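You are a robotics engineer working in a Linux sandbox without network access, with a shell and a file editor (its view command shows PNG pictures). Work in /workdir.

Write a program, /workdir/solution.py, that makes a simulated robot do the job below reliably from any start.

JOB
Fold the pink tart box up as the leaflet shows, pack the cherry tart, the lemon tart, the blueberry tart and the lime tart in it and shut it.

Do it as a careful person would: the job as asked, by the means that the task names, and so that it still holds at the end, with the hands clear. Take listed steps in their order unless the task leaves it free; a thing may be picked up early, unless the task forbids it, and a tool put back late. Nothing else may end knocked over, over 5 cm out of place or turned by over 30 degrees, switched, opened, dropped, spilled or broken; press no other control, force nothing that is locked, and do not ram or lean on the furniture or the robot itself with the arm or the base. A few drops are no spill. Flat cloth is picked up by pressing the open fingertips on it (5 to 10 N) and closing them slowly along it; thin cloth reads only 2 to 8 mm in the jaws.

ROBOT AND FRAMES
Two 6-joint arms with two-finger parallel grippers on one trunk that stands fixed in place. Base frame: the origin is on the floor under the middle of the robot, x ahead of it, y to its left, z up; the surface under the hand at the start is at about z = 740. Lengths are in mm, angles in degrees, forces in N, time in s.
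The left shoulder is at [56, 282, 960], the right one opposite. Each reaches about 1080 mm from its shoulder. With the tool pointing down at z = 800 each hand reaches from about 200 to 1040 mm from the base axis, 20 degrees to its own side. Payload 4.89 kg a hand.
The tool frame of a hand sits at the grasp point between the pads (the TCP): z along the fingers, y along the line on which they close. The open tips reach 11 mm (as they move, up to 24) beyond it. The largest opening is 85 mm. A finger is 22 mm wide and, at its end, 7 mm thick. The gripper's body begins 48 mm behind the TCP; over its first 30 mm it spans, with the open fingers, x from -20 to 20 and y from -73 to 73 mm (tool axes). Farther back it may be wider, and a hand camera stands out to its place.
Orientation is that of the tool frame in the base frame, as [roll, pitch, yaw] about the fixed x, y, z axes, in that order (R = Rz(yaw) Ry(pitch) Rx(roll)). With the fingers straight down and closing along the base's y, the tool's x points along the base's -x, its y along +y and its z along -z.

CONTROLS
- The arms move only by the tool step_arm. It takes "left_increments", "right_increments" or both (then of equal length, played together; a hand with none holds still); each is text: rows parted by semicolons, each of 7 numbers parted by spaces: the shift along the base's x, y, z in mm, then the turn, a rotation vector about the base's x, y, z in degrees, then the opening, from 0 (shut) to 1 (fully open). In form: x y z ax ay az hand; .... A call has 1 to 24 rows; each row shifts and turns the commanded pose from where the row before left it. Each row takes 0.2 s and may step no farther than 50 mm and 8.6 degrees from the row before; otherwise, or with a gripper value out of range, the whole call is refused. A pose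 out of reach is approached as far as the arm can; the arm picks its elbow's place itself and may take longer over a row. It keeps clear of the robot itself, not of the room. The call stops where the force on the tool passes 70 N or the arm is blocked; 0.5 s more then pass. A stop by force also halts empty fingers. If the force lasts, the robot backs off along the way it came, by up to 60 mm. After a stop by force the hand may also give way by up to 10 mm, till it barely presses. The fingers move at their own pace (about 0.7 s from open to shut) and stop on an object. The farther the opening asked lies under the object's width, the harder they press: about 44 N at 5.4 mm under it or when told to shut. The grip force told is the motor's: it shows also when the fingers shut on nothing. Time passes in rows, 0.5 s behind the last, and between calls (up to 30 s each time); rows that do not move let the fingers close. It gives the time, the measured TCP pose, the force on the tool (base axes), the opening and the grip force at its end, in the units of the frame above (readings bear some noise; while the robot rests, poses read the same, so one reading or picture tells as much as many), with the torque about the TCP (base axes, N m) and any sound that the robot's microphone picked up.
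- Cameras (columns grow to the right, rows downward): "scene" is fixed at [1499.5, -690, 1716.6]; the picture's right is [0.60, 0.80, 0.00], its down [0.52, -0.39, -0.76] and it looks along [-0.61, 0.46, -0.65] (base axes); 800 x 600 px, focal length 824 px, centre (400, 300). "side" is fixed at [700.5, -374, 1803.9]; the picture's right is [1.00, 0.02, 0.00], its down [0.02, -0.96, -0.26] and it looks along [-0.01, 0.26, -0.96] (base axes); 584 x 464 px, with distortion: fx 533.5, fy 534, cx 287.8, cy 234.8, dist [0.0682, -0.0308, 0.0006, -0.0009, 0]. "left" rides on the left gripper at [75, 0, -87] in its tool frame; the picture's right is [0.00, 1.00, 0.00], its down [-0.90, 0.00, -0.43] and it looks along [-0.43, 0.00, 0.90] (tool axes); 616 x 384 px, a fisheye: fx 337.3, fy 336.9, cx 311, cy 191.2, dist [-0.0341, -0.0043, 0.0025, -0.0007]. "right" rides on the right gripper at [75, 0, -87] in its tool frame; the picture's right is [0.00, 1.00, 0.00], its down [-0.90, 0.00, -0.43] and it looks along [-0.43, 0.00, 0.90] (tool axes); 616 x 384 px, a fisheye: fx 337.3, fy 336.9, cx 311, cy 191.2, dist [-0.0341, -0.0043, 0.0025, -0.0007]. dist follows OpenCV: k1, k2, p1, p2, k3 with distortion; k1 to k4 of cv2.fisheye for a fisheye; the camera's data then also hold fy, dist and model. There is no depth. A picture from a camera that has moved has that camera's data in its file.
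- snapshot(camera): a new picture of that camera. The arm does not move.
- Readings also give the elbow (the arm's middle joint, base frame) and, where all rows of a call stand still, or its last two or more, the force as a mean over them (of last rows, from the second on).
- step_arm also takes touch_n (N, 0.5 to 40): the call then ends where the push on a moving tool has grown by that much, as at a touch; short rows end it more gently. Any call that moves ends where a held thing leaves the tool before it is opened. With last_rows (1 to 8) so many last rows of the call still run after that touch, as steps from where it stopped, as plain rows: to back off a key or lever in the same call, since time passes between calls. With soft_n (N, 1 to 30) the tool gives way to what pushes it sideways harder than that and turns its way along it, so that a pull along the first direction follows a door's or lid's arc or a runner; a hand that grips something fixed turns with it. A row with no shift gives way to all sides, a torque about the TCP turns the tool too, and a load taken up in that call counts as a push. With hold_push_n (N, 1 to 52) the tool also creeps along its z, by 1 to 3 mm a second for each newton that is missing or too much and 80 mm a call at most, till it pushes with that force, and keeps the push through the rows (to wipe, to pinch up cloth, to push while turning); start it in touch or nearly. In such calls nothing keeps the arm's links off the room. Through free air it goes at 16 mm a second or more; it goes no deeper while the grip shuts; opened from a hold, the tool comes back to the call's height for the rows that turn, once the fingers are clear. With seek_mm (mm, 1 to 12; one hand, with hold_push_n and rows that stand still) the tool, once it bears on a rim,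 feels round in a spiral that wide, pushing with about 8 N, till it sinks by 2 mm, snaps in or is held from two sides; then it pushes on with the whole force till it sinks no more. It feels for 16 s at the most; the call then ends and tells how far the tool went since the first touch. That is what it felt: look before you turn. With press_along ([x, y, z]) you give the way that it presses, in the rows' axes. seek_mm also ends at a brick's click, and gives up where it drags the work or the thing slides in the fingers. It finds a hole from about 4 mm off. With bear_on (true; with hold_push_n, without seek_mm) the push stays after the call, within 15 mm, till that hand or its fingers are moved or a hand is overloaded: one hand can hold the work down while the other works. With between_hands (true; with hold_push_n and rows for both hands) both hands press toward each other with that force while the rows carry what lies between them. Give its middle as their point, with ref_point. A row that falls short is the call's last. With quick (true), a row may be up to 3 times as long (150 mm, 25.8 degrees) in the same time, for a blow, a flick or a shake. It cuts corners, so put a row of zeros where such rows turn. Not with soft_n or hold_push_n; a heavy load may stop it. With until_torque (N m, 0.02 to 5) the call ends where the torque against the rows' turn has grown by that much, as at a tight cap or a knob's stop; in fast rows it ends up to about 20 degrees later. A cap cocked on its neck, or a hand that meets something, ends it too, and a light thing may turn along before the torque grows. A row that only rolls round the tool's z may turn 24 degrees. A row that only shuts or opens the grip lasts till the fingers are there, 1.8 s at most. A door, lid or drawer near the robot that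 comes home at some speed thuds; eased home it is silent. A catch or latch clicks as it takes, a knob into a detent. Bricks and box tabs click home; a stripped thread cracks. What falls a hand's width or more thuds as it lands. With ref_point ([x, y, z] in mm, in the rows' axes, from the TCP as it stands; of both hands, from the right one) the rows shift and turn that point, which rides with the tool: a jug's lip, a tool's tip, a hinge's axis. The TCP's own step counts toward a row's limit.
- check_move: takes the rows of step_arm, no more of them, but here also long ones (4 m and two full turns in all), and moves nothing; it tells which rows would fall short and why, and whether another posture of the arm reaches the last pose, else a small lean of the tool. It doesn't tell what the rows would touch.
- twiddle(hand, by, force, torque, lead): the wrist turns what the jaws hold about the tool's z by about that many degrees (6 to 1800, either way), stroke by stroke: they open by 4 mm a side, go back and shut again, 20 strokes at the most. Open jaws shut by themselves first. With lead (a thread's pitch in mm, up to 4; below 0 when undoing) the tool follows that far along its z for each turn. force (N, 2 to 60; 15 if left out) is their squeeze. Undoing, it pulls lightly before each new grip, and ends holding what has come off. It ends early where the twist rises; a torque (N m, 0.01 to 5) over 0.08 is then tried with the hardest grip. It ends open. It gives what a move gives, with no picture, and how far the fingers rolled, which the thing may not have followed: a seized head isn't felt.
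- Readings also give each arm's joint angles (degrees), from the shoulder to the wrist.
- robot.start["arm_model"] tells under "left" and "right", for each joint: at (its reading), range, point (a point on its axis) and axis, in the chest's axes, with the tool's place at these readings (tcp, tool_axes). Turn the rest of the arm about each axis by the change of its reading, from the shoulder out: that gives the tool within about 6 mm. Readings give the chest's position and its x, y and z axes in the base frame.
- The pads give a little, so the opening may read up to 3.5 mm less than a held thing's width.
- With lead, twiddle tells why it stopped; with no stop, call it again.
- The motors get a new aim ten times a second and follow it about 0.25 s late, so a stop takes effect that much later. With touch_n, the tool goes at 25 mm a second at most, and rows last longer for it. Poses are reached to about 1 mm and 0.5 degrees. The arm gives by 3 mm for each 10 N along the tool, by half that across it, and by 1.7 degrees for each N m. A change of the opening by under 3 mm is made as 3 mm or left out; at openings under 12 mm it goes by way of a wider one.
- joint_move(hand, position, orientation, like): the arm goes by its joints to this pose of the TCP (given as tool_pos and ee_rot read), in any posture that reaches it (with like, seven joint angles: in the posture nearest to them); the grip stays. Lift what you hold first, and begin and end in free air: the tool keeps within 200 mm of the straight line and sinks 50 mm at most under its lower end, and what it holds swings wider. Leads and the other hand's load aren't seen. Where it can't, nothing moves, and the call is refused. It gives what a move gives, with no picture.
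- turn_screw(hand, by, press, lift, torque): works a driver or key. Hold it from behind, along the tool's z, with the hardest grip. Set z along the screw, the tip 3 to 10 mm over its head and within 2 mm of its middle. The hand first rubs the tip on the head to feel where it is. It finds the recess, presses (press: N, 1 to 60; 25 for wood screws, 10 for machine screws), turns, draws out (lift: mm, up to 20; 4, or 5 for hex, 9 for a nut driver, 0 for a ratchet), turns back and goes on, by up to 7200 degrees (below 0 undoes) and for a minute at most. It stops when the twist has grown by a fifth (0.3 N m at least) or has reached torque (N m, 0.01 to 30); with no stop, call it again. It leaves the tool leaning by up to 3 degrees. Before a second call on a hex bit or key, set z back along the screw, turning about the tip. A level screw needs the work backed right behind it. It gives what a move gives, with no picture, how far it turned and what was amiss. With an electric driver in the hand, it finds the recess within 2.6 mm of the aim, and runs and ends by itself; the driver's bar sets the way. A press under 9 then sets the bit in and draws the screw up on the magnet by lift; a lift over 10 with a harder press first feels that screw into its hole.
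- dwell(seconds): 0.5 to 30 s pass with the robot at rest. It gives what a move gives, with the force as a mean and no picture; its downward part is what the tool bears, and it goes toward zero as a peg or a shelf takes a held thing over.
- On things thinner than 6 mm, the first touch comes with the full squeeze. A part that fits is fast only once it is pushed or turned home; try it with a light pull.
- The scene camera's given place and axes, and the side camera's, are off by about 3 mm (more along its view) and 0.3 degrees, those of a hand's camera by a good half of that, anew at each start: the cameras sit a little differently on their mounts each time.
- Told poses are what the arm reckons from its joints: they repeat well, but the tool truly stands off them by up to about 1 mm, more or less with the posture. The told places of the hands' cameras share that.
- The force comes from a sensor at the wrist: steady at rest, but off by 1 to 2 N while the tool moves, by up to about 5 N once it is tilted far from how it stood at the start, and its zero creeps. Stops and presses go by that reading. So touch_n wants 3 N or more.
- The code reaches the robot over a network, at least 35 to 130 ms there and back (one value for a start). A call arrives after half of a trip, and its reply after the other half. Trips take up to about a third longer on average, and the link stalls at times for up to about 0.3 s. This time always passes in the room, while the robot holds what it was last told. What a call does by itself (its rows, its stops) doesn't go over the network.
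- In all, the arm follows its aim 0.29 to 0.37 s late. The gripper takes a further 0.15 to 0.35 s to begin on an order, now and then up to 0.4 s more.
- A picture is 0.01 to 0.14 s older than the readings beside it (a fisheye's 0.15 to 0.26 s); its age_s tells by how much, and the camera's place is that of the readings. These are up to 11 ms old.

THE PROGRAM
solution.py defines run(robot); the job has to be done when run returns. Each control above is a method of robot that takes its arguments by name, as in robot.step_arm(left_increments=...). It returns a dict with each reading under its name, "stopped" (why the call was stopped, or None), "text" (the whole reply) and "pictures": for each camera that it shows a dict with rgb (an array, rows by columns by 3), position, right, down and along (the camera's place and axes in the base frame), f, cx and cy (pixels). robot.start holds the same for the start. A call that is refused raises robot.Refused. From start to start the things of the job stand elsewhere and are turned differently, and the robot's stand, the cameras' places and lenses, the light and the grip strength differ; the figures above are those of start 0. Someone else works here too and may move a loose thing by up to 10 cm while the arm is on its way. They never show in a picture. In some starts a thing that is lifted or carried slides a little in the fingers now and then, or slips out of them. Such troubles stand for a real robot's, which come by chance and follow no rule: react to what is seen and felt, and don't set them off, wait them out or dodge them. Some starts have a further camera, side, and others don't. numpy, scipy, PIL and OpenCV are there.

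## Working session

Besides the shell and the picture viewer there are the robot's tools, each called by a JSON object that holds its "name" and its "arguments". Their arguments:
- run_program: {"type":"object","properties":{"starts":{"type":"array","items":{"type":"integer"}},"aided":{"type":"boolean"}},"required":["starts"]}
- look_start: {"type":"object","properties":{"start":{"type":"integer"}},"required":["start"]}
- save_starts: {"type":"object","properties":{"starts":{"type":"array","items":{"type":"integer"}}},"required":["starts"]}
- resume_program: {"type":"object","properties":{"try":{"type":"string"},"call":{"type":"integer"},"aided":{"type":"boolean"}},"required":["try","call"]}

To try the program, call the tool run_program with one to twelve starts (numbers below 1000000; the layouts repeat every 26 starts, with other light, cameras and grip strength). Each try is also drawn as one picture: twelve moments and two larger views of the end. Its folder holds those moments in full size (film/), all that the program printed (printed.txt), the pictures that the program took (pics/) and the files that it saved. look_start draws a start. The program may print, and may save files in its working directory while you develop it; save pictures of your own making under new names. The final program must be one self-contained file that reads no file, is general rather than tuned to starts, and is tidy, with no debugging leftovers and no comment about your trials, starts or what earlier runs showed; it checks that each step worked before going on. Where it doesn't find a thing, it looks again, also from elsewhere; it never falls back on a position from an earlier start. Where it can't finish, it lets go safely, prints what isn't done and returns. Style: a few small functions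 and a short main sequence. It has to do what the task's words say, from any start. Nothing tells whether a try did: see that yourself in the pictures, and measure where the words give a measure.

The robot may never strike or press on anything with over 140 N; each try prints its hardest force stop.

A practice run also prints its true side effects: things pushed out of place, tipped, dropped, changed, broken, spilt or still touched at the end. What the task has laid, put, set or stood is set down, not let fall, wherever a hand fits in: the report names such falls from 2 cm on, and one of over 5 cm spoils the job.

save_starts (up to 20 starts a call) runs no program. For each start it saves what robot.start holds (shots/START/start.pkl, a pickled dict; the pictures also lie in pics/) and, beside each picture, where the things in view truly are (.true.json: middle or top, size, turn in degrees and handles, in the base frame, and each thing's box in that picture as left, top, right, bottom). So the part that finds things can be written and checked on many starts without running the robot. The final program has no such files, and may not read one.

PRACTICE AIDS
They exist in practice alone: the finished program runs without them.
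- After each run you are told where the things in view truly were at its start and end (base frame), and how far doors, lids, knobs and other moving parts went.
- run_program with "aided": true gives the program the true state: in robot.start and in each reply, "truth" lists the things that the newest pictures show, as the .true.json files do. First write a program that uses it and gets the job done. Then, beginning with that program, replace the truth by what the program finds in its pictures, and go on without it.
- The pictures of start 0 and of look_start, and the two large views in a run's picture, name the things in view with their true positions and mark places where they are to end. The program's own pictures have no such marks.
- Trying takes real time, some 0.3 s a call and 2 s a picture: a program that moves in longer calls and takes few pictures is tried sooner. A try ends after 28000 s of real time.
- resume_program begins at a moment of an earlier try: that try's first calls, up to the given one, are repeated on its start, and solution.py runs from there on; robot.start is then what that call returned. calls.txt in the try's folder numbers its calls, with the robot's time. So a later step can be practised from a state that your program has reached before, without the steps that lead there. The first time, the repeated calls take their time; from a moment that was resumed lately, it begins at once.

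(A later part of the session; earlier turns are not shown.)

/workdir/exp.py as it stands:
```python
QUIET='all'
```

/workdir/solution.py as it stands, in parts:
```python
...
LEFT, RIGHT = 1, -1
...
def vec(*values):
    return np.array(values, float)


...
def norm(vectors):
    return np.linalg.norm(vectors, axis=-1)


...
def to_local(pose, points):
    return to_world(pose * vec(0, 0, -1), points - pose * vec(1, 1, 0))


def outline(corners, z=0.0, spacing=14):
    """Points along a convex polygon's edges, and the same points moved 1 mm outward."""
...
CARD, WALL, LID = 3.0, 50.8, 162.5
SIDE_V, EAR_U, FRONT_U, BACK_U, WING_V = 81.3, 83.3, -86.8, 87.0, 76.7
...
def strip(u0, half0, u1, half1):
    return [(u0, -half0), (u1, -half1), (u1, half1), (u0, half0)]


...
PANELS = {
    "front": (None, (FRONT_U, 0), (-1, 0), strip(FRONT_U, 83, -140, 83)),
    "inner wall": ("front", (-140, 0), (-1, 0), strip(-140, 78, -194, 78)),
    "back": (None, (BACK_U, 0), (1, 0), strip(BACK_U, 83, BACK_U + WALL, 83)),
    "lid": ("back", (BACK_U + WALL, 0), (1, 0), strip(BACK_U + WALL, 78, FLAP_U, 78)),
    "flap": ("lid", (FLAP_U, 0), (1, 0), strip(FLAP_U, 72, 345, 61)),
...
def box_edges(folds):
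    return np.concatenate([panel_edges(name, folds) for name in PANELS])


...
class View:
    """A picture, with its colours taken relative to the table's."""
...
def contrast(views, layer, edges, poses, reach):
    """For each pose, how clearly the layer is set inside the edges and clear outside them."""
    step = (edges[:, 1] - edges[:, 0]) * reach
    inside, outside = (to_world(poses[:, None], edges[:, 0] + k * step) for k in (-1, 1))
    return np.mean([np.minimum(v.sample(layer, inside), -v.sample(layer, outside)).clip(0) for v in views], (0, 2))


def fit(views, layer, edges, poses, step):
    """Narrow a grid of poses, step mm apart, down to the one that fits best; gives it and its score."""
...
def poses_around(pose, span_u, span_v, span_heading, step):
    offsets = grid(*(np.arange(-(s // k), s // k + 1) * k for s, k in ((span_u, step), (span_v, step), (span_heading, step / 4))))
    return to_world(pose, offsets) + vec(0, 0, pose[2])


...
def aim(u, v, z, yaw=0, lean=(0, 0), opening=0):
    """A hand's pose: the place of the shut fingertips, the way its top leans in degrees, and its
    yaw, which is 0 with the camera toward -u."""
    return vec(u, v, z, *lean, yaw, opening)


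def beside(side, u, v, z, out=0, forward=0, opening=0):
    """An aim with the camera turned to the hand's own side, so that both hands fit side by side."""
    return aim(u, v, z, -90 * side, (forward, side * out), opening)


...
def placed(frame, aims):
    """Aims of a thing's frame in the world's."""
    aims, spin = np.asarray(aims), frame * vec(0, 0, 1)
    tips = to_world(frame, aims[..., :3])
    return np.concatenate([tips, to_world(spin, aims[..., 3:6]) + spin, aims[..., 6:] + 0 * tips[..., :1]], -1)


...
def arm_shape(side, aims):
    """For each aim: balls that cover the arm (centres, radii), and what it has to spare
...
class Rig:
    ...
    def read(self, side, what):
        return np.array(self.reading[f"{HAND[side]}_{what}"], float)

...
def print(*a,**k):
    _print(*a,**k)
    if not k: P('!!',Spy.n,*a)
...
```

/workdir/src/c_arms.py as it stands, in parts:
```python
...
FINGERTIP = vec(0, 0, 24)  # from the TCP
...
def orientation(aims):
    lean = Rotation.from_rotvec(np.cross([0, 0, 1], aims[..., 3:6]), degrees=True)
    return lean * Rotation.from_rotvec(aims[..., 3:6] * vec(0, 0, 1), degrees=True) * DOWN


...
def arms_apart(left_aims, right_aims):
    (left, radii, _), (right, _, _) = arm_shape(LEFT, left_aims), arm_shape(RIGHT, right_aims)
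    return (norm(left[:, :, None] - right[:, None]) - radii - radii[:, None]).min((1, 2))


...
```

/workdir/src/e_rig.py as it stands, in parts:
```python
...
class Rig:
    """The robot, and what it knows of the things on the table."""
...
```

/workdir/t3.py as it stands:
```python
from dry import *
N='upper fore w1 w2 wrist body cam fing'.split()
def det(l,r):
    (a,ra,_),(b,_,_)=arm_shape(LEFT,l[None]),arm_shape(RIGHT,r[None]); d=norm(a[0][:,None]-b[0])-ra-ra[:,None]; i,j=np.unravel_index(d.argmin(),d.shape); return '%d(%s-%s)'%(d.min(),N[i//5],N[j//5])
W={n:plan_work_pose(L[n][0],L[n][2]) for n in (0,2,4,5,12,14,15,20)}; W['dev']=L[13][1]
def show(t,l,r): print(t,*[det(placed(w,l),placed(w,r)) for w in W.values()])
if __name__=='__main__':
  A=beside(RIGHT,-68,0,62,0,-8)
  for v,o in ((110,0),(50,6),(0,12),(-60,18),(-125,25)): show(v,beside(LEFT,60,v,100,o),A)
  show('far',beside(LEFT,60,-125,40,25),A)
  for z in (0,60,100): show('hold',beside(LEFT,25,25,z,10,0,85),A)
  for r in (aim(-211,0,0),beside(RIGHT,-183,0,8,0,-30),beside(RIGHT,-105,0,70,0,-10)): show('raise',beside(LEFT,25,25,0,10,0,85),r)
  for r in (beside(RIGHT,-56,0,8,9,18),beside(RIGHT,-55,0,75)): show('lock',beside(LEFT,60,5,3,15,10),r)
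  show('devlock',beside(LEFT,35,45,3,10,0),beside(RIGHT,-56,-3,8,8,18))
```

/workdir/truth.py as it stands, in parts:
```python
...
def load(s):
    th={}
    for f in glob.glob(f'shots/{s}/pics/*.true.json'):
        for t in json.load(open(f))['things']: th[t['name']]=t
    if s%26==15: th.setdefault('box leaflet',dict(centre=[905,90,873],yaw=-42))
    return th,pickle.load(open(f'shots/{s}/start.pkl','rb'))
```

{"name": "run_program", "arguments": {"starts": [31,35,38,41,66], "aided": true}}

```text
start 31: the program ran to its end; ended at 1191 s after 632 calls; force stops 0; side effects: none; picture: runs/057_start31/film.png
truly, at the start (base frame, mm): pink tart box middle [701.0, 146.0, 741.0], turned -68.0 degrees; cherry tart middle [384.0, 10.0, 750.0], turned 21.0 degrees; pink tart box inside top [702.0, 146.0, 743.0], turned -68.0 degrees; lemon tart middle [301.0, 205.0, 750.0], turned -130.0 degrees; blueberry tart middle [994.0, -18.0, 750.0], turned 160.0 degrees; lime tart middle [1085.0, 153.0, 750.0], turned 54.0 degrees; box leaflet middle [605.0, 405.0, 873.0], turned 2.0 degrees; pink tart box left front ear middle [556.0, 203.0, 741.0], turned to -0.0 degrees (shut 90.0, open 0.0); pink tart box left side middle [661.0, 245.0, 741.0], turned to -0.0 degrees (shut 90.0, open 0.0); pink tart box front wall middle [597.0, 104.0, 741.0], turned to -0.0 degrees (shut 90.0, open 0.0); pink tart box wall top middle [570.0, 93.0, 741.0], turned to -0.0 degrees (shut 90.0, open 0.0); pink tart box inner wall middle [543.0, 82.0, 741.0], turned to -0.0 degrees (shut 90.0, open 0.0); pink tart box left back ear middle [764.0, 287.0, 741.0], turned to 0.0 degrees (shut 90.0, open 0.0); pink tart box right front ear middle [637.0, 4.0, 741.0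], turned to -0.0 degrees (shut 90.0, open 0.0); pink tart box back wall middle [805.0, 188.0, 741.0], turned to -0.0 degrees (shut 90.0, open 0.0); pink tart box right side middle [741.0, 46.0, 741.0], turned to -0.0 degrees (shut 90.0, open 0.0)
truly, at the end (base frame, mm): pink tart box middle [701.0, 146.0, 742.0], turned -68.0 degrees; cherry tart middle [419.0, 230.0, 750.0], turned 28.0 degrees; pink tart box inside top [702.0, 146.0, 743.0], turned -68.0 degrees; lemon tart middle [301.0, 205.0, 750.0], turned -130.0 degrees; blueberry tart middle [330.0, 291.0, 750.0], turned -154.0 degrees; lime tart middle [1130.0, 200.0, 750.0], turned 53.0 degrees; box leaflet middle [617.0, 410.0, 874.0], turned 2.0 degrees
truly, parts that move: pink tart box left front ear turns from 90 (shut) to 0 (open) degrees: -0 at the start, -0 to -0 on the way, -0 at the end; pink tart box left side turns from 90 (shut) to 0 (open) degrees: -0 at the start, -0 to -0 on the way, 0 at the end; pink tart box front wall turns from 90 (shut) to 0 (open) degrees: -0 at the start, -0 to -0 on the way, 0 at the end; pink tart box wall top turns from 90 (shut) to 0 (open) degrees: -0 at the start, -0 to -0 on the way, -0 at the end; pink tart box inner wall turns from 90 (shut) to 0 (open) degrees: -0 at the start, -0 to -0 on the way, 0 at the end; pink tart box left back ear turns from 90 (shut) to 0 (open) degrees: 0 at the start, 0 to 0 on the way, 0 at the end; pink tart box right front ear turns from 90 (shut) to 0 (open) degrees: -0 at the start, -0 to -0 on the way, -0 at the end; pink tart box back wall turns from 90 (shut) to 0 (open) degrees: -0 at the start, -0 to -0 on the way, -0 at the end
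draw_in: a finger came down on something at the lime tart
draw_in: not all tarts were found
draw_in: not all tarts were found
draw_in: not all tarts were found
stage_tarts: no room to grip the tart
draw_in: not all tarts were found
draw_in: not all tarts were found
draw_in: not all tarts were found
draw_in: not all tarts were found
stage_tarts: no room to grip the tart
draw_in: not all tarts were found
draw_in: not all tarts were found
draw_in: not all tarts were found
draw_in: not all tarts were found
stage_tarts: no room to grip the tart
draw_in: not all tarts were found
draw_in: not all tarts were found
draw_in: not all tarts were found
draw_in: not all tarts were found
stage_tarts: no room to grip the tart
Not done: stage_tarts, fold_side, haul, true_up, stage_tarts, fold_side, fold_side, fold_ears, fold_ears, fold_front, fold_wing, fold_wing, fold_flap, raise_back, pack, pack, pack, pack, shut

start 35: the program ran to its end; ended at 1051 s after 476 calls; force stops 0; side effects: none; picture: runs/057_start35/film.png
truly, at the start (base frame, mm): pink tart box middle [734.0, -64.0, 741.0], turned 80.0 degrees; cherry tart middle [329.0, -234.0, 750.0], turned 66.0 degrees; pink tart box inside top [733.0, -64.0, 743.0], turned 80.0 degrees; lemon tart middle [322.0, -42.0, 750.0], turned 95.0 degrees; blueberry tart middle [988.0, -97.0, 750.0], turned -119.0 degrees; lime tart middle [962.0, 112.0, 750.0], turned -120.0 degrees; box leaflet middle [603.0, 204.0, 873.0], turned -8.0 degrees; pink tart box left back ear middle [605.0, -149.0, 741.0], turned to 0.0 degrees (shut 90.0, open 0.0); pink tart box left lid wing middle [498.0, -119.0, 741.0], turned to 0.0 degrees (shut 90.0, open 0.0); pink tart box right lid wing middle [533.0, 72.0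, 741.0], turned to 0.0 degrees (shut 90.0, open 0.0); pink tart box right back ear middle [644.0, 62.0, 741.0], turned to 0.0 degrees (shut 90.0, open 0.0); pink tart box left side middle [715.0, -169.0, 741.0], turned to -0.0 degrees (shut 90.0, open 0.0); pink tart box lid middle [519.0, -24.0, 741.0], turned to 0.0 degrees (shut 90.0, open 0.0); pink tart box lid flap middle [418.0, -6.0, 741.0], turned to 0.0 degrees (shut 90.0, open 0.0); pink tart box back wall middle [624.0, -44.0, 741.0], turned to -0.0 degrees (shut 90.0, open 0.0); pink tart box right side middle [754.0, 41.0, 741.0], turned to -0.0 degrees (shut 90.0, open 0.0)
truly, at the end (base frame, mm): pink tart box middle [511.0, -142.0, 741.0], turned -107.0 degrees; cherry tart middle [474.0, -165.0, 753.0], turned 58.0 degrees; pink tart box inside top [513.0, -142.0, 743.0], turned -107.0 degrees; lemon tart middle [537.0, -185.0, 753.0], turned -24.0 degrees; blueberry tart middle [557.0, -120.0, 753.0], turned -112.0 degrees; lime tart middle [493.0, -102.0, 753.0], turned 157.0 degrees
truly, parts that move: pink tart box left back ear turns from 90 (shut) to 0 (open) degrees: 0 at the start, -18.2 to 172 on the way, 89.6 at the end; pink tart box left lid wing turns from 90 (shut) to 0 (open) degrees: 0 at the start, 0 to 172 on the way, 92.6 at the end; pink tart box right lid wing turns from 90 (shut) to 0 (open) degrees: 0 at the start, 0 to 172 on the way, 90.9 at the end; pink tart box right back ear turns from 90 (shut) to 0 (open) degrees: 0 at the start, -20.5 to 172 on the way, 89.6 at the end; pink tart box left side turns from 90 (shut) to 0 (open) degrees: -0 at the start, -0 to 143.4 on the way, 89.5 at the end; pink tart box lid turns from 90 (shut) to 0 (open) degrees: 0 at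 the start, -0.9 to 92.4 on the way, 92.4 at the end; pink tart box lid flap turns from 90 (shut) to 0 (open) degrees: 0 at the start, 0 to 106.2 on the way, 87.8 at the end; pink tart box back wall turns from 90 (shut) to 0 (open) degrees: -0 at the start, -1.2 to 90.5 on the way, 90 at the end

start 38: the program ran to its end; ended at 1250 s after 568 calls; force stops 0; side effects: none; picture: runs/057_start38/film.png
truly, at the start (base frame, mm): pink tart box middle [592.0, -145.0, 741.0], turned -92.0 degrees; cherry tart middle [254.0, -73.0, 750.0], turned 0.0 degrees; pink tart box inside top [594.0, -145.0, 743.0], turned -92.0 degrees; lemon tart middle [301.0, -208.0, 750.0], turned 0.0 degrees; blueberry tart middle [1047.0, -236.0, 750.0], turned -126.0 degrees; lime tart middle [952.0, 84.0, 750.0], turned 70.0 degrees; box leaflet middle [547.0, 144.0, 873.0], turned 10.0 degrees; pink tart box right front ear middle [476.0, -248.0, 741.0], turned to -0.0 degrees (shut 90.0, open 0.0); pink tart box right side middle [588.0, -252.0, 741.0], turned to -0.0 degrees (shut 90.0, open 0.0); pink tart box left front ear middle [483.0, -35.0, 741.0], turned to -0.0 degrees (shut 90.0, open 0.0); pink tart box front wall middle [480.0, -142.0, 741.0], turned to -0.0 degrees (shut 90.0, open 0.0); pink tart box left side middle [595.0, -38.0, 741.0], turned to -0.0 degrees (shut 90.0, open 0.0); pink tart box right back ear middle [700.0, -256.0, 741.0], turned to 0.0 degrees (shut 90.0, open 0.0); pink tart box wall top middle [451.0, -141.0, 741.0], turned to -0.0 degrees (shut 90.0, open 0.0); pink tart box inner wall middle [422.0, -140.0, 741.0], turned to -0.0 degrees (shut 90.0, open 0.0); pink tart box left back ear middle [707.0, -42.0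, 741.0], turned to 0.0 degrees (shut 90.0, open 0.0)
truly, at the end (base frame, mm): pink tart box middle [498.0, -197.0, 741.0], turned -104.0 degrees; cherry tart middle [458.0, -228.0, 753.0], turned -29.0 degrees; pink tart box inside top [499.0, -197.0, 743.0], turned -104.0 degrees; lemon tart middle [523.0, -247.0, 753.0], turned -97.0 degrees; blueberry tart middle [542.0, -173.0, 753.0], turned -35.0 degrees; lime tart middle [474.0, -162.0, 753.0], turned -42.0 degrees; pink tart box right side middle [478.0, -276.0, 767.0], turned to 89.7 degrees (shut 90.0, open 0.0); pink tart box right lid wing middle [484.0, -273.0, 769.0], turned to 90.5 degrees (shut 90.0, open 0.0)
truly, parts that move: pink tart box right front ear turns from 90 (shut) to 0 (open) degrees: -0 at the start, -18.7 to 145.3 on the way, 89.6 at the end; pink tart box right side turns from 90 (shut) to 0 (open) degrees: -0 at the start, -0 to 143.6 on the way, 89.7 at the end; pink tart box left front ear turns from 90 (shut) to 0 (open) degrees: -0 at the start, -16.4 to 152.1 on the way, 89.6 at the end; pink tart box front wall turns from 90 (shut) to 0 (open) degrees: -0 at the start, -0 to 93.3 on the way, 89.4 at the end; pink tart box left side turns from 90 (shut) to 0 (open) degrees: -0 at the start, -0 to 142.6 on the way, 91.5 at the end; pink tart box right back ear turns from 90 (shut) to 0 (open) degrees: 0 at the start, -18.7 to 172 on the way, 89.5 at the end; pink tart box wall top turns from 90 (shut) to 0 (open) degrees: -0 at the start, -0 to 97.9 on the way, 88.9 at the end; pink tart box inner wall turns from 90 (shut) to 0 (open) degrees: -0 at the start, -0 to 108.5 on the way, 90.3 at the end
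stage_tarts: there is no tart in the jaws
shut: the lid stands out beyond the walls
shut: the lid stands out beyond the walls
shut: the lid stands out beyond the walls
haul: the right arm stopped in row 8 (right hand): the held thing left the tool; the commanded pose is now the measured one
haul: the blank has slid astray
shut: the lid stands out beyond the walls
Not done: shut

start 41: the program ran to its end; ended at 570 s after 252 calls; force stops 0; side effects: none; picture: runs/057_start41/film.png
truly, at the start (base frame, mm): pink tart box middle [680.0, -91.0, 741.0], turned -128.0 degrees; cherry tart middle [487.0, 77.0, 750.0], turned 129.0 degrees; pink tart box inside top [681.0, -92.0, 743.0], turned -128.0 degrees; lemon tart middle [621.0, 244.0, 750.0], turned 86.0 degrees; blueberry tart middle [921.0, -463.0, 750.0], turned 45.0 degrees; lime tart middle [1071.0, -441.0, 750.0], turned -42.0 degrees; pink tart box left front ear middle [657.0, 63.0, 741.0], turned to -0.0 degrees (shut 90.0, open 0.0); pink tart box inner wall middle [546.0, 14.0, 741.0], turned to -0.0 degrees (shut 90.0, open 0.0); pink tart box wall top middle [568.0, -4.0, 741.0], turned to -0.0 degrees (shut 90.0, open 0.0); pink tart box left side middle [746.0, -6.0, 741.0], turned to -0.0 degrees (shut 90.0, open 0.0); pink tart box front wall middle [591.0, -21.0, 741.0], turned to -0.0 degrees (shut 90.0, open 0.0); pink tart box right back ear middle [702.0, -244.0, 741.0], turned to 0.0 degrees (shut 90.0, open 0.0); pink tart box right lid wing middle [796.0, -304.0, 741.0], turned to 0.0 degrees (shut 90.0, open 0.0); pink tart box right side middle [614.0, -175.0, 741.0], turned to -0.0 degrees (shut 90.0, open 0.0); box leaflet middle [975.0, 43.0,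 873.0], turned -43.0 degrees; pink tart box left back ear middle [834.0, -75.0, 741.0], turned to 0.0 degrees (shut 90.0, open 0.0)
truly, at the end (base frame, mm): pink tart box middle [511.0, 27.0, 742.0], turned -123.0 degrees; cherry tart middle [680.0, 170.0, 750.0], turned 123.0 degrees; pink tart box inside top [513.0, 26.0, 743.0], turned -123.0 degrees; lemon tart middle [621.0, 244.0, 750.0], turned 86.0 degrees; blueberry tart middle [921.0, -463.0, 750.0], turned 45.0 degrees; lime tart middle [895.0, -183.0, 750.0], turned -25.0 degrees
truly, parts that move: pink tart box left front ear turns from 90 (shut) to 0 (open) degrees: -0 at the start, -17.5 to 149.8 on the way, 76.5 at the end; pink tart box inner wall turns from 90 (shut) to 0 (open) degrees: -0 at the start, -0 to -0 on the way, -0 at the end; pink tart box wall top turns from 90 (shut) to 0 (open) degrees: -0 at the start, -0 to -0 on the way, -0 at the end; pink tart box left side turns from 90 (shut) to 0 (open) degrees: -0 at the start, -0 to 143.1 on the way, 74.5 at the end; pink tart box front wall turns from 90 (shut) to 0 (open) degrees: -0 at the start, -0 to -0 on the way, 0 at the end; pink tart box right back ear turns from 90 (shut) to 0 (open) degrees: 0 at the start, -17 to 147.3 on the way, 75.3 at the end; pink tart box right lid wing turns from 90 (shut) to 0 (open) degrees: 0 at the start, 0 to 0 on the way, 0 at the end; pink tart box right side turns from 90 (shut) to 0 (open) degrees: -0 at the start, -0 to 142.9 on the way, 74.3 at the end
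fold_side: the fingers slid off the left side
fold_front: the right arm is out of reach
fold_front: the right arm is out of reach
fold_front: the right arm is out of reach
fold_front: the right arm is out of reach
Not done: fold_front, fold_wing, fold_wing, fold_flap, raise_back, pack, pack, pack, pack, shut

start 66: the program ran to its end; ended at 844 s after 361 calls; force stops 0; side effects: none; picture: runs/057_start66/film.png
truly, at the start (base frame, mm): pink tart box middle [621.0, -379.0, 741.0], turned -119.0 degrees; cherry tart middle [425.0, -181.0, 750.0], turned 132.0 degrees; pink tart box inside top [623.0, -379.0, 743.0], turned -119.0 degrees; lemon tart middle [465.0, -91.0, 750.0], turned -161.0 degrees; blueberry tart middle [844.0, -709.0, 750.0], turned -158.0 degrees; lime tart middle [1046.0, -553.0, 750.0], turned 105.0 degrees; pink tart box right side middle [570.0, -473.0, 741.0], turned to -0.0 degrees (shut 90.0, open 0.0); pink tart box right front ear middle [471.0, -419.0, 741.0], turned to -0.0 degrees (shut 90.0, open 0.0); box leaflet middle [797.0, -64.0, 873.0], turned -40.0 degrees; pink tart box right back ear middle [668.0, -526.0, 741.0], turned to 0.0 degrees (shut 90.0, open 0.0); pink tart box left front ear middle [573.0, -231.0, 741.0], turned to -0.0 degrees (shut 90.0, open 0.0); pink tart box front wall middle [522.0, -325.0, 741.0], turned to -0.0 degrees (shut 90.0, open 0.0); pink tart box wall top middle [497.0, -311.0, 741.0], turned to -0.0 degrees (shut 90.0, open 0.0); pink tart box inner wall middle [472.0, -298.0, 741.0], turned to -0.0 degrees (shut 90.0, open 0.0); pink tart box back wall middle [720.0, -432.0, 741.0], turned to -0.0 degrees (shut 90.0, open 0.0); pink tart box right lid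 wing middle [770.0, -570.0, 741.0], turned to 0.0 degrees (shut 90.0, open 0.0)
truly, at the end (base frame, mm): pink tart box middle [433.0, -133.0, 742.0], turned -132.0 degrees; cherry tart middle [502.0, 79.0, 750.0], turned 148.0 degrees; pink tart box inside top [434.0, -135.0, 743.0], turned -132.0 degrees; lemon tart middle [566.0, 144.0, 750.0], turned -152.0 degrees; blueberry tart middle [844.0, -709.0, 750.0], turned -158.0 degrees; lime tart middle [840.0, -307.0, 750.0], turned 120.0 degrees; pink tart box right lid wing middle [534.0, -354.0, 742.0], turned to 0.0 degrees (shut 90.0, open 0.0)
truly, parts that move: pink tart box right side turns from 90 (shut) to 0 (open) degrees: -0 at the start, -0 to 143.6 on the way, 74.8 at the end; pink tart box right front ear turns from 90 (shut) to 0 (open) degrees: -0 at the start, -18.8 to 146.9 on the way, 76.8 at the end; pink tart box right back ear turns from 90 (shut) to 0 (open) degrees: 0 at the start, -18.8 to 148.8 on the way, 76.7 at the end; pink tart box left front ear turns from 90 (shut) to 0 (open) degrees: -0 at the start, -17.4 to 149.6 on the way, 77.1 at the end; pink tart box front wall turns from 90 (shut) to 0 (open) degrees: -0 at the start, -0 to 95.2 on the way, 53.9 at the end; pink tart box wall top turns from 90 (shut) to 0 (open) degrees: -0 at the start, -0.2 to 77.7 on the way, 31 at the end; pink tart box inner wall turns from 90 (shut) to 0 (open) degrees: -0 at the start, -0.7 to 118.4 on the way, 70 at the end; pink tart box back wall turns from 90 (shut) to 0 (open) degrees: -0 at the start, -0 to 0.1 on the way, 0 at the end
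fold_front: the tabs did not click
fold_front: the tabs did not click
fold_front: the tabs did not click
fold_front: the tabs did not click
Not done: fold_front, fold_wing, fold_wing, fold_flap, raise_back, pack, pack, pack, pack, shut
```

```bash
cd /workdir; grep -v "^hold\|^confirm" runs/057_start38/log.txt | cut -c1-190; grep -h "^shut\|^packed" runs/057_start35/log.txt; echo; tail -n 22 runs/057_start41/log.txt | head -12 | cut -c1-330; echo;  tail -n 18 runs/057_start66/log.txt | head -7 | cut -c1-250; echo; head -16 runs/057_start31/log.txt | cut -c1-250
```

```text
== 0 survey from 0 t=30
hover lemon (0 0) lem:(1.3 -1.2)
== 1 stage_tarts from 21 t=62
edge 1.1 floor 0.2 over -64
== 2 fold_side -1 from 38 t=118 rbe=-6 rfe=-6 rs=74
== 3 haul from 62 t=141
== 4 true_up from 74 t=159
hover blueberry (0 25) blu:(-3.7 -1.4)
hover lime (0 35) lim:(-2.2 -1.2)
!! 109 stage_tarts: there is no tart in the jaws
hover lime (0 35) lim:(-1.2 -2.2)
hover lime (0 35) lim:(-0.2 -2.2)
== 5 stage_tarts from 82 t=241
edge -1.5 floor 0.5 over -267
== 7 fold_side 1 from 131 t=294 lbe=-4 lfe=-4 ls=74
== 8 fold_ears 1 from 154 t=351 lbe=80 lfe=78
== 9 fold_ears -1 from 178 t=415 rbe=77 rfe=74
edge -2 floor 0.3 over -106
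242 lock_front r[-81.9 1.1 53.4] w0/20.1 F[-4 -5 36] | 2 -2 1  fw=91 iw=90 lbe=80 lfe=90 ls=89 rbe=77 rfe=90 rs=89 wt=89 heard: click, click click, click
== 10 fold_front from 204 t=526 fw=89 iw=90 lfe=90 ls=89 rfe=90 rs=89 wt=89
edge -1.4 floor -2 over 27
== 11 fold_wing -1 from 249 t=593 rbe=90 rlw=93
edge 0.5 floor 0.4 over -210
== 12 fold_wing 1 from 276 t=659 lbe=91 llw=93
edge 0.5 floor 0.4 over -64
== 13 fold_flap from 304 t=719 lf=49
== 14 raise_back from 329 t=769 bw=29 rlw=91
hover cherry (0 0) che:(-0.4 -2.1)
packed cherry -0.06
== 15 pack cherry from 348 t=805
hover lemon (0 0) lem:(-0.3 -2.1)
packed lemon -0.21
== 16 pack lemon from 369 t=845
hover blueberry (-70 0) blu:(-1.3 0.3)
packed blueberry -0.15
== 17 pack blueberry from 391 t=882
hover lime (20 0) lim:(-1.3 -1.8)
packed lime -0.16
== 18 pack lime from 412 t=921
shut (0 0)
!! 459 shut: the lid stands out beyond the walls
shut (0 0)
!! 484 shut: the lid stands out beyond the walls
shut (0 0)
!! 509 shut: the lid stands out beyond the walls
519 haul r[505.9 -121.3 23.3] w34/12.7 F[-1 -0 2] stopped in row 8 (right hand): the held thing left the tool; the commanded pose is now the measured one
!! 519 haul: the right arm stopped in row 8 (right hand): the held thing left the tool; the commanded pose is now the measured one
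!! 533 haul: the blank has slid astray
shut (0 0.99)
!! 567 shut: the lid stands out beyond the walls
== 19 shut from 434 t=1244 bw=88 ls=92 l=95 lf=85
== 20 park 1 from 567 t=1249
!! 568 Not done: shut
calls 568
packed cherry -0.28
packed lemon -0.31
packed blueberry -0.02
packed lime -0.17
shut (0.76 0.98)

confirm left back ear 0.00 0.07 err ((0.7 -0.7) 0.6)
== 8 fold_ears 1 from 141 t=354 lbe=77 lfe=77
hold (0 40 -1 0 10 -90 85) seen (-0.2 -0) 0
confirm right front ear 0.00 0.13 err ((1.6 0.6) 0)
confirm right back ear 0.00 0.22 err ((1.6 0.6) 0)
== 9 fold_ears -1 from 167 t=418 rbe=75 rfe=76
hold (68 -3 12 13 19 -90 0) seen (0.3 0.4) 0
205 travel r[341.1 130.1 99.3] w0/35.5 F[-1 -0 0] right hand out of reach, approached as far as the arm can: row 14 (row 14: the arm would meet the other arm; short by 12.0 mm and 3.0 degrees)
!! 205 fold_front: the right arm is out of reach
hold (68 -3 12 13 19 -90 0) seen (0.9 -0) -0.1
219 travel r[340.5 132.9 99.6] w0/32.7 F[-0 -1 0] right hand out of reach, approached as far as the arm can: row 14 (row 14: the arm would meet the other arm; short by 11.0 mm and 3.0 degrees)
!! 219 fold_front: the right arm is out of reach

edge -2.8 floor -2 over 38
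edge -3.2 floor -2 over 38
edge -2.6 floor -2 over 38
!! 268 fold_front: the tabs did not click
hold (68 -3 12 13 19 -90 0) seen (0.1 1.1) -0.1
edge -3.9 floor -2 over 40
edge -3.3 floor -2 over 40

== 0 survey from 0 t=18
hover cherry (0 0) che:(-1.1 3.4)
hover blueberry (0 25) blu:(0.1 2.3)
leaflet (597.6 303.6 2.31) 0.17 (605 405 873) 2
leaflet (601.5 -10.94 6.81) 0.17 (600 88 876) 7
hover lime (160 -45) lim:(-3 2.9)
!! 66 draw_in: a finger came down on something at the lime tart
hover lime (160 -45) 
!! 99 draw_in: not all tarts were found
hover lime (160 -45) 
!! 130 draw_in: not all tarts were found
hover lime (160 -45) 
!! 161 draw_in: not all tarts were found
leaflet (601.5 -10.94 6.75) 0.16 (600 88 876) 7
leaflet (610.6 308.9 3.19) 0.17 (616 410 873) 2
!! 175 stage_tarts: no room to grip the tart
```

```bash
cd /workdir && ./V 057_start38 437 459 509 567; cp v.png v1.png; ./V 057_start31 63 70 76 80; sed -n '/fold_ears -1/,/did not click/p' runs/057_start66/log.txt | cut -c1-200
```

```text
== 9 fold_ears -1 from 161 t=402 rbe=77 rfe=75
hold (68 -3 12 13 19 -90 0) seen (-0.3 -0.2) 0.2
edge -0.4 floor -2 over 41
!! 224 fold_front: the tabs did not click
```

View /workdir/v1.png

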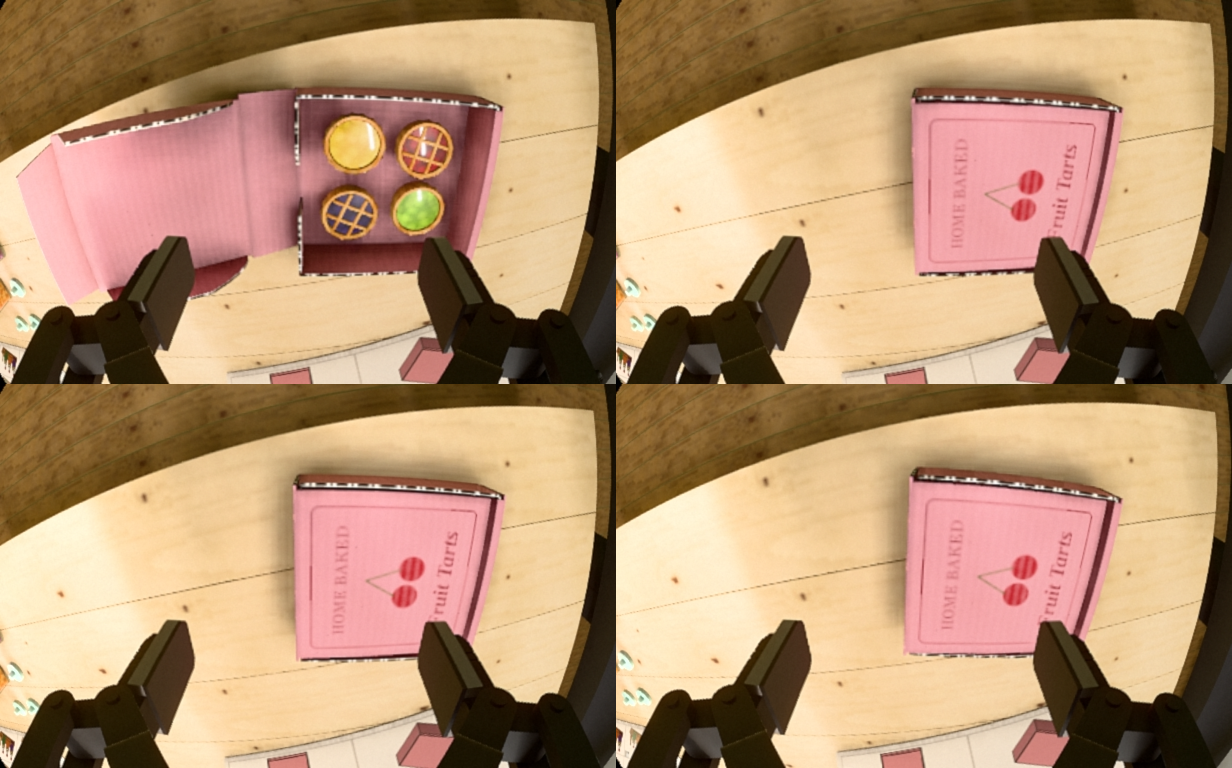

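View /workdir/v.png

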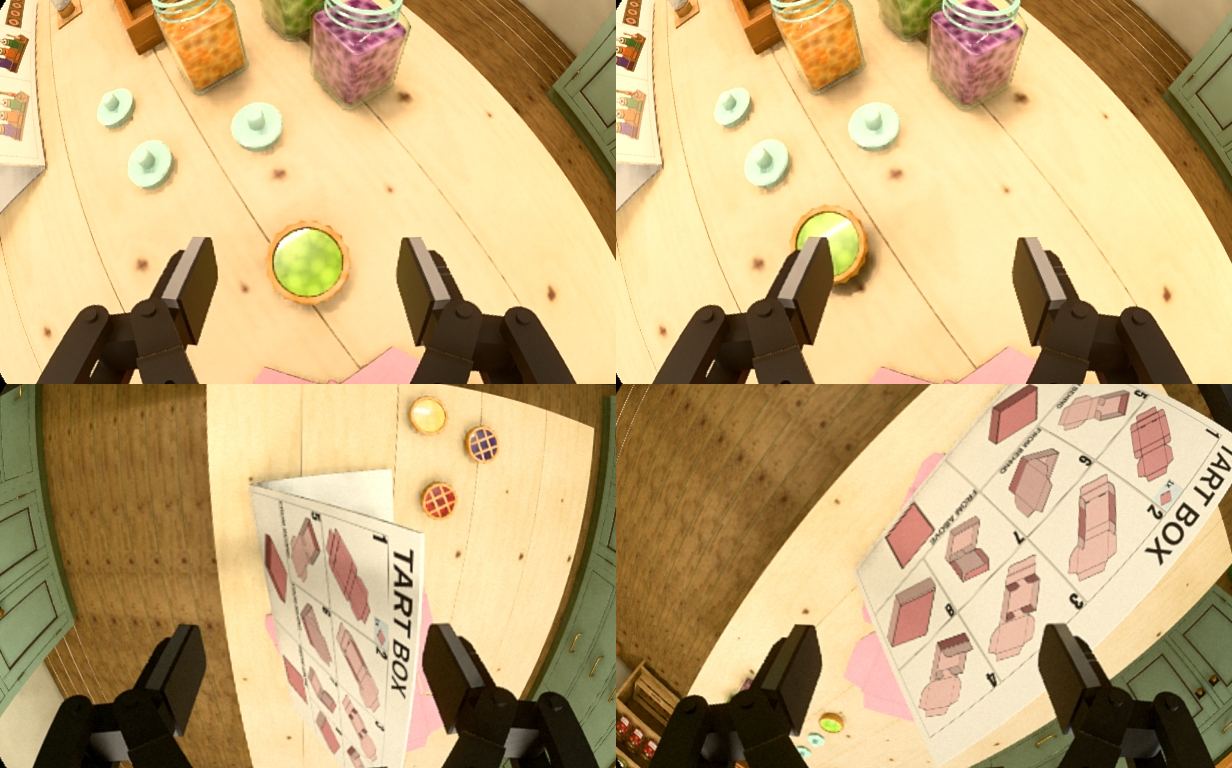

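```bash
cd /workdir && cat > t9.py <<'E'
from t3 import *
for d,ns in (('057_start38',(459,484,509,567)),('057_start35',(475,)),('053_start13',(430,))):
  Pp=pickle.load(open('runs/'+d+'/pics.pkl','rb'))
  for n in ns:
    _,cam,fn,pic,T=min(Pp,key=lambda p:abs(p[0]-n)); v=View(pic); b=vec(*T['box']['centre'][:2],T['box']['yaw']+90)
    f={k:90 for k in PANELS}; f['inner wall']=180
    p,s=fit([v],'pink',box_edges(f),poses_around(b,120,120,24,12),12); rim=outline(strip(FRONT_U - 1.5, 60, BACK_U + 1.5, 60), WALL + CARD)
    E=outline(strip(FRONT_U - 1.5, 83, BACK_U + 1.5, 83), WALL + CARD); p2,s2=fit([v],'pink',E,poses_around(b,120,120,24,12),12)
    print(d,n,to_local(b,p)[:2].round(1),round(p[2]-b[2],1),round(s,2),contrast([v],'pink',box_edges(f),b[None],2.5),[[round(float(contrast([v], "pink", rim[rim[:, 0, 0] * end > 87], q[None], 3)[0]),2) for end in (-1, 1)] for q in (b,p,p2)],to_local(b,p2)[:2].round(1),s2)
import pickle
st=pickle.loads(pickle.load(open('runs/057_start41/state.pkl','rb'))[10])[2]; b=st['box']; print(b,st['work_pose'])
l=placed(b,beside(LEFT,68,-3,3,19,13)); r=placed(b,aim(-214,0,100)); print(r,det(l,r)); r[:3]=341,130,99.3; print(det(l,r))
(a,ra,_),(c,_,_)=arm_shape(LEFT,l[None]),arm_shape(RIGHT,r[None]); d=(norm(a[0][:,None]-c[0])-ra-ra[:,None]).reshape(8,5,8,5).min((1,3)); print(d[:4].round()); print(a[0][:10].round())
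E
python3 t9.py;  Q="()" ./R 057_start66 10 11; sed -i 's/for _ in range(4):\n        try/XX/' solution.py; python3 - <<'E'
s=open('/workdir/R').read()
s=s.replace("os.system('/workdir/B exp.py')","os.system('/workdir/B exp.py')\nif os.environ.get('ONE'):\n    s=open('/workdir/solution.py').read(); open('/workdir/solution.py','w').write(s.replace('for _ in range(4):\\n        try:','for _ in range(%s):\\n        try:'%os.environ['ONE']))")
open('/workdir/R','w').write(s)
E
ONE=1 ./R 057_start66 10 11
```

```text
057_start38 459 [2.5 9.1] -0.1 0.09 [0.07331578] [[0.96, 1.0], [0.0, 0.97], [0.87, 1.0]] [ 0.5 -5.4] 0.5996644
057_start38 484 [-15.8   7.2] -0.3 0.1 [0.06658667] [[1.0, 0.98], [0.0, 0.0], [0.44, 1.0]] [ 1.5 -4.8] 0.47321847
057_start38 509 [-15.7   7.8] -0.5 0.1 [0.07411434] [[1.0, 0.76], [0.0, 0.0], [0.26, 1.0]] [ 2.1 -6.1] 0.4508903
057_start38 567 [-16.8   5.4] 0.3 0.1 [0.06661237] [[0.87, 0.6], [0.0, 0.0], [0.0, 1.0]] [ 2.4 -4.8] 0.47735006
057_start35 475 [ 1.7 -0.3] 0.8 0.11 [0.07400437] [[0.0, 1.0], [0.64, 1.0], [0.01, 1.0]] [ 0.3 -5. ] 0.62093234
053_start13 430 [ 0.9 -0.6] 0.8 0.09 [0.09561999] [[1.0, 1.0], [0.96, 0.97], [1.0, 1.0]] [-0.6 -5.8] 0.65534365
[514.34814818  24.35048999 -33.        ] [517.4733887   22.66213085 -33.1875    ]
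[334.87264664 140.90324348 100.           0.           0.
 -33.           0.        ] 31(upper-wrist)
37(upper-wrist)
[[293. 160.  72.  52.  37. 189. 111. 256.]
 [456. 212. 193. 102.  92. 181. 185. 267.]
 [538. 158. 151. 180. 164. 189. 185. 242.]
 [523. 142. 136. 158. 143. 171. 166. 228.]]
[[  7. 292. 220.]
 [ 78. 263. 294.]
 [148. 234. 368.]
 [219. 205. 442.]
 [289. 176. 516.]
 [342. 304. 516.]
 [413. 272. 456.]
 [484. 241. 396.]
 [555. 210. 336.]
 [626. 179. 277.]]
057_start66 call 187
057_start66 call 187
```

{"name": "resume_program", "arguments": {"try": "057_start66", "call": 187, "aided": true}}

```text
start 66: the program ran to its end; ended at 509 s after 40 calls; force stops 0; side effects: none; picture: runs/058_start66/film.png
truly, at the start (base frame, mm): pink tart box middle [621.0, -379.0, 741.0], turned -119.0 degrees; cherry tart middle [425.0, -181.0, 750.0], turned 132.0 degrees; pink tart box inside top [623.0, -379.0, 743.0], turned -119.0 degrees; lemon tart middle [465.0, -91.0, 750.0], turned -161.0 degrees; blueberry tart middle [844.0, -709.0, 750.0], turned -158.0 degrees; lime tart middle [1046.0, -553.0, 750.0], turned 105.0 degrees; pink tart box right side middle [570.0, -473.0, 741.0], turned to -0.0 degrees (shut 90.0, open 0.0); pink tart box right front ear middle [471.0, -419.0, 741.0], turned to -0.0 degrees (shut 90.0, open 0.0); box leaflet middle [797.0, -64.0, 873.0], turned -40.0 degrees; pink tart box right back ear middle [668.0, -526.0, 741.0], turned to 0.0 degrees (shut 90.0, open 0.0); pink tart box left front ear middle [573.0, -231.0, 741.0], turned to -0.0 degrees (shut 90.0, open 0.0); pink tart box front wall middle [522.0, -325.0, 741.0], turned to -0.0 degrees (shut 90.0, open 0.0); pink tart box wall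 top middle [497.0, -311.0, 741.0], turned to -0.0 degrees (shut 90.0, open 0.0); pink tart box inner wall middle [472.0, -298.0, 741.0], turned to -0.0 degrees (shut 90.0, open 0.0); pink tart box back wall middle [720.0, -432.0, 741.0], turned to -0.0 degrees (shut 90.0, open 0.0); pink tart box right lid wing middle [770.0, -570.0, 741.0], turned to 0.0 degrees (shut 90.0, open 0.0)
truly, at the end (base frame, mm): pink tart box middle [432.0, -137.0, 742.0], turned -131.0 degrees; cherry tart middle [502.0, 79.0, 750.0], turned 148.0 degrees; pink tart box inside top [434.0, -138.0, 743.0], turned -131.0 degrees; lemon tart middle [566.0, 144.0, 750.0], turned -152.0 degrees; blueberry tart middle [844.0, -709.0, 750.0], turned -158.0 degrees; lime tart middle [840.0, -307.0, 750.0], turned 120.0 degrees; pink tart box inner wall middle [346.0, -61.0, 794.0], turned to 43.6 degrees (shut 90.0, open 0.0); pink tart box wall top middle [334.0, -51.0, 771.0], turned to 55.0 degrees (shut 90.0, open 0.0); pink tart box right front ear middle [324.0, -123.0, 774.0], turned to 75.2 degrees (shut 90.0, open 0.0); pink tart box left front ear middle [405.0, -32.0, 774.0], turned to 76.6 degrees (shut 90.0, open 0.0); pink tart box front wall middle [351.0, -65.0, 755.0], turned to 30.6 degrees (shut 90.0, open 0.0); pink tart box right side middle [374.0, -204.0, 766.0], turned to 73.9 degrees (shut 90.0, open 0.0); pink tart box left side middle [491.0, -71.0, 766.0], turned to 74.3 degrees (shut 90.0, open 0.0); pink tart box right back ear middle [459.0, -243.0, 774.0], turned to 76.8 degrees (shut 90.0, open 0.0); pink tart box left back ear middle [541.0, -150.0, 774.0], turned to 76.2 degrees (shut 90.0, open 0.0); pink tart box back wall middle [517.0, -211.0, 742.0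], turned to 0.1 degrees (shut 90.0, open 0.0)
truly, parts that move: pink tart box right side turns from 90 (shut) to 0 (open) degrees: -0 at the start, -0 to 143.6 on the way, 73.9 at the end; pink tart box right front ear turns from 90 (shut) to 0 (open) degrees: -0 at the start, -18.8 to 146.9 on the way, 75.2 at the end; pink tart box right back ear turns from 90 (shut) to 0 (open) degrees: 0 at the start, -18.8 to 148.8 on the way, 76.8 at the end; pink tart box left front ear turns from 90 (shut) to 0 (open) degrees: -0 at the start, -17.4 to 149.6 on the way, 76.6 at the end; pink tart box front wall turns from 90 (shut) to 0 (open) degrees: -0 at the start, -0 to 95.2 on the way, 30.6 at the end; pink tart box wall top turns from 90 (shut) to 0 (open) degrees: -0 at the start, -0 to 98.2 on the way, 55 at the end; pink tart box inner wall turns from 90 (shut) to 0 (open) degrees: -0 at the start, -0 to 88 on the way, 43.6 at the end; pink tart box back wall turns from 90 (shut) to 0 (open) degrees: -0 at the start, -0 to 0.1 on the way, 0.1 at the end
fold_front: the tabs did not click
Not done: fold_front, fold_wing, fold_wing, fold_flap, raise_back, pack, pack, pack, pack, shut
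```

```bash
cd /workdir && ./L 40; cat > exp.py <<'E'
def dev(robot):
    rig=Rig(robot); rng=np.random.default_rng(2); out=[]
    fmt=lambda rows:";".join(" ".join("%.3f"%v for v in r) for r in rows)
    def rows(path):
        path=np.array(path); t=orientation(path)
        return np.c_[np.diff(path[:,:3]-t.apply(FINGERTIP),axis=0),(t[1:]*t[:-1].inv()).as_rotvec(degrees=True),path[1:,6]/85]
    U=rng.uniform
    while len(out)<260:
        l=aim(U(400,850),U(-350,520),U(0,150)+U(0,200)*(U()<.3),U(-130,0),(U(-10,25),U(-10,20)),85)
        e=aim(U(260,900),U(-100,450),U(0,150)+U(0,200)*(U()<.3),U(-40,90),(U(-20,10)*(U()<.3),0),85)
        rs=e+np.outer(np.arange(600,0,-5),aim(U(-.3,.3),-1,0))
        g=arms_apart(l[None],rs); i=np.argmax(g<-10)
        if i<23: continue
        rs=rs[i-22:i]
        if np.min(arm_shape(RIGHT,rs)[2])<10 or np.min(arm_shape(LEFT,l[None])[2])<10: continue
        L=[rig.aims[LEFT]]*2+[l]*22; R=[rig.aims[RIGHT],rs[0]]+list(rs)
        r=robot.check_move(left_increments=fmt(rows(L)),right_increments=fmt(rows(R)))
        out.append((l,rs,r['text']))
    _pk.dump(out,open('meet.pkl','wb'))
E
./B exp.py
```

```text
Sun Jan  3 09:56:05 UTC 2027
/workdir/runs/058_start66
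198 hold r[389.4 -286.3 99.8] w0/20.2 F[1 0 -0]
200 feel_edge r[-213.1 -0.2 -8.1] w0/19.7 F[0 -0 0] | 1 1 -0  lbe=77 lfe=77 ls=74 rbe=77 rfe=75 rs=75
201 feel_edge r[-203.2 0.0 -2.1] w0/15.1 F[-7 -0 0] | 1 1 -0 
202 pry r[-202.6 0.3 6.7] w0/14.8 F[-11 -0 -1] | 2 0 -0  fw=3
203 raise_front r[-211.7 0.1 -1.7] w0/19.5 F[1 0 -0] | 2 0 -0  fw=0
204 pry r[-160.5 0.6 49.1] w0/15.1 F[-3 -0 0] | 2 0 -0  fw=8 iw=14 wt=56
205 raise_front r[-212.1 0.4 -2.0] w0/20.0 F[-0 -0 1] | 2 0 1  fw=0 iw=3 wt=26
206 raise_front r[-183.7 0.8 7.0] w0/20.3 F[-0 -0 0] | 2 1 -0 
207 raise_front r[-159.0 1.2 21.8] w0/20.3 F[-2 0 1] | 2 1 1  fw=8 iw=8 wt=45
208 raise_front r[-69.1 0.8 68.8] w0/19.8 F[-2 1 3] | 2 1 1  fw=92 lfe=106 rfe=106 rs=72 wt=42
209 raise_front r[-68.5 1.0 63.5] w0/19.8 F[-0 -0 8] | 2 1 1  lfe=110 rfe=111 wt=47
219 lock_front r[-57.1 1.9 26.9] w0/20.3 F[9 0 13] | 5 1 -0  fw=90 iw=60 lfe=90 ls=91 rfe=90 rs=90 wt=98
220 lock_front r[-61.6 2.5 14.3] w0/20.0 F[38 -1 13] | 2 1 -0  iw=88 wt=80
221 lock_front r[-83.9 1.0 68.8] w0/20.0 F[1 -1 0] | 2 1 -0  fw=37 iw=43 lfe=87 rfe=75 rs=75 wt=54
222 lock_front r[-83.9 0.9 39.2] w0/20.0 F[2 1 2] | 4 1 -0  fw=13 iw=64 lfe=84 rfe=84 wt=74
!! 223 fold_front: the tabs did not click
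== 10 fold_front from 187 t=508 fw=31 iw=44 lbe=76 lfe=77 ls=74 rbe=77 rfe=75 rs=74 wt=55
!! 227 Not done: fold_front, fold_wing, fold_wing, fold_flap, raise_back, pack, pack, pack, pack, shut
calls 227
```

{"name": "run_program", "arguments": {"starts": [0], "aided": true}}

```text
start 0: the program ran to its end; ended at 47 s after 260 calls; force stops 0; side effects: none; picture: runs/059_start0/film.png
truly, at the start (base frame, mm): pink tart box middle [637.0, 1.0, 741.0], turned -105.0 degrees; cherry tart middle [314.0, -185.0, 750.0], turned 106.0 degrees; pink tart box inside top [639.0, 0.0, 743.0], turned -105.0 degrees; lemon tart middle [431.0, -176.0, 750.0], turned -176.0 degrees; blueberry tart middle [1084.0, 146.0, 750.0], turned -41.0 degrees; lime tart middle [950.0, 133.0, 750.0], turned 46.0 degrees; box leaflet middle [665.0, 276.0, 873.0], turned -2.0 degrees; pink tart box left front ear middle [556.0, 133.0, 741.0], turned to -0.0 degrees (shut 90.0, open 0.0); pink tart box left side middle [665.0, 104.0, 741.0], turned to -0.0 degrees (shut 90.0, open 0.0); pink tart box right front ear middle [501.0, -74.0, 741.0], turned to -0.0 degrees (shut 90.0, open 0.0); pink tart box right side middle [609.0, -103.0, 741.0], turned to -0.0 degrees (shut 90.0, open 0.0); pink tart box inner wall middle [473.0, 45.0, 741.0], turned to -0.0 degrees (shut 90.0, open 0.0); pink tart box wall top middle [501.0, 37.0, 741.0], turned to -0.0 degrees (shut 90.0, open 0.0); pink tart box front wall middle [529.0, 30.0, 741.0], turned to -0.0 degrees (shut 90.0, open 0.0); pink tart box right back ear middle [717.0, -131.0, 741.0], turned to 0.0 degrees (shut 90.0, open 0.0); pink tart box left back ear middle [773.0, 75.0, 741.0], turned to 0.0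 degrees (shut 90.0, open 0.0)
truly, at the end (base frame, mm): pink tart box middle [637.0, 1.0, 741.0], turned -105.0 degrees; cherry tart middle [314.0, -185.0, 750.0], turned 106.0 degrees; pink tart box inside top [639.0, 0.0, 743.0], turned -105.0 degrees; lemon tart middle [431.0, -176.0, 750.0], turned -176.0 degrees; blueberry tart middle [1084.0, 146.0, 750.0], turned -41.0 degrees; lime tart middle [950.0, 133.0, 750.0], turned 46.0 degrees; box leaflet middle [665.0, 276.0, 873.0], turned -2.0 degrees; pink tart box left front ear middle [556.0, 133.0, 741.0], turned to -0.0 degrees (shut 90.0, open 0.0); pink tart box left side middle [665.0, 104.0, 741.0], turned to -0.0 degrees (shut 90.0, open 0.0); pink tart box right front ear middle [501.0, -74.0, 741.0], turned to -0.0 degrees (shut 90.0, open 0.0); pink tart box right side middle [609.0, -103.0, 741.0], turned to -0.0 degrees (shut 90.0, open 0.0); pink tart box inner wall middle [473.0, 45.0, 741.0], turned to -0.0 degrees (shut 90.0, open 0.0); pink tart box wall top middle [501.0, 37.0, 741.0], turned to -0.0 degrees (shut 90.0, open 0.0); pink tart box front wall middle [529.0, 30.0, 741.0], turned to -0.0 degrees (shut 90.0, open 0.0); pink tart box right back ear middle [717.0, -131.0, 741.0], turned to 0.0 degrees (shut 90.0, open 0.0); pink tart box left back ear middle [773.0, 75.0, 741.0], turned to 0.0 degrees (shut 90.0, open 0.0)
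truly, parts that move: pink tart box left front ear turns from 90 (shut) to 0 (open) degrees: -0 at the start, -0 to -0 on the way, -0 at the end; pink tart box left side turns from 90 (shut) to 0 (open) degrees: -0 at the start, -0 to -0 on the way, -0 at the end; pink tart box right front ear turns from 90 (shut) to 0 (open) degrees: -0 at the start, -0 to -0 on the way, -0 at the end; pink tart box right side turns from 90 (shut) to 0 (open) degrees: -0 at the start, -0 to -0 on the way, -0 at the end; pink tart box inner wall turns from 90 (shut) to 0 (open) degrees: -0 at the start, -0 to -0 on the way, -0 at the end; pink tart box wall top turns from 90 (shut) to 0 (open) degrees: -0 at the start, -0 to -0 on the way, -0 at the end; pink tart box front wall turns from 90 (shut) to 0 (open) degrees: -0 at the start, -0 to -0 on the way, -0 at the end; pink tart box right back ear turns from 90 (shut) to 0 (open) degrees: 0 at the start, 0 to 0 on the way, 0 at the end
```

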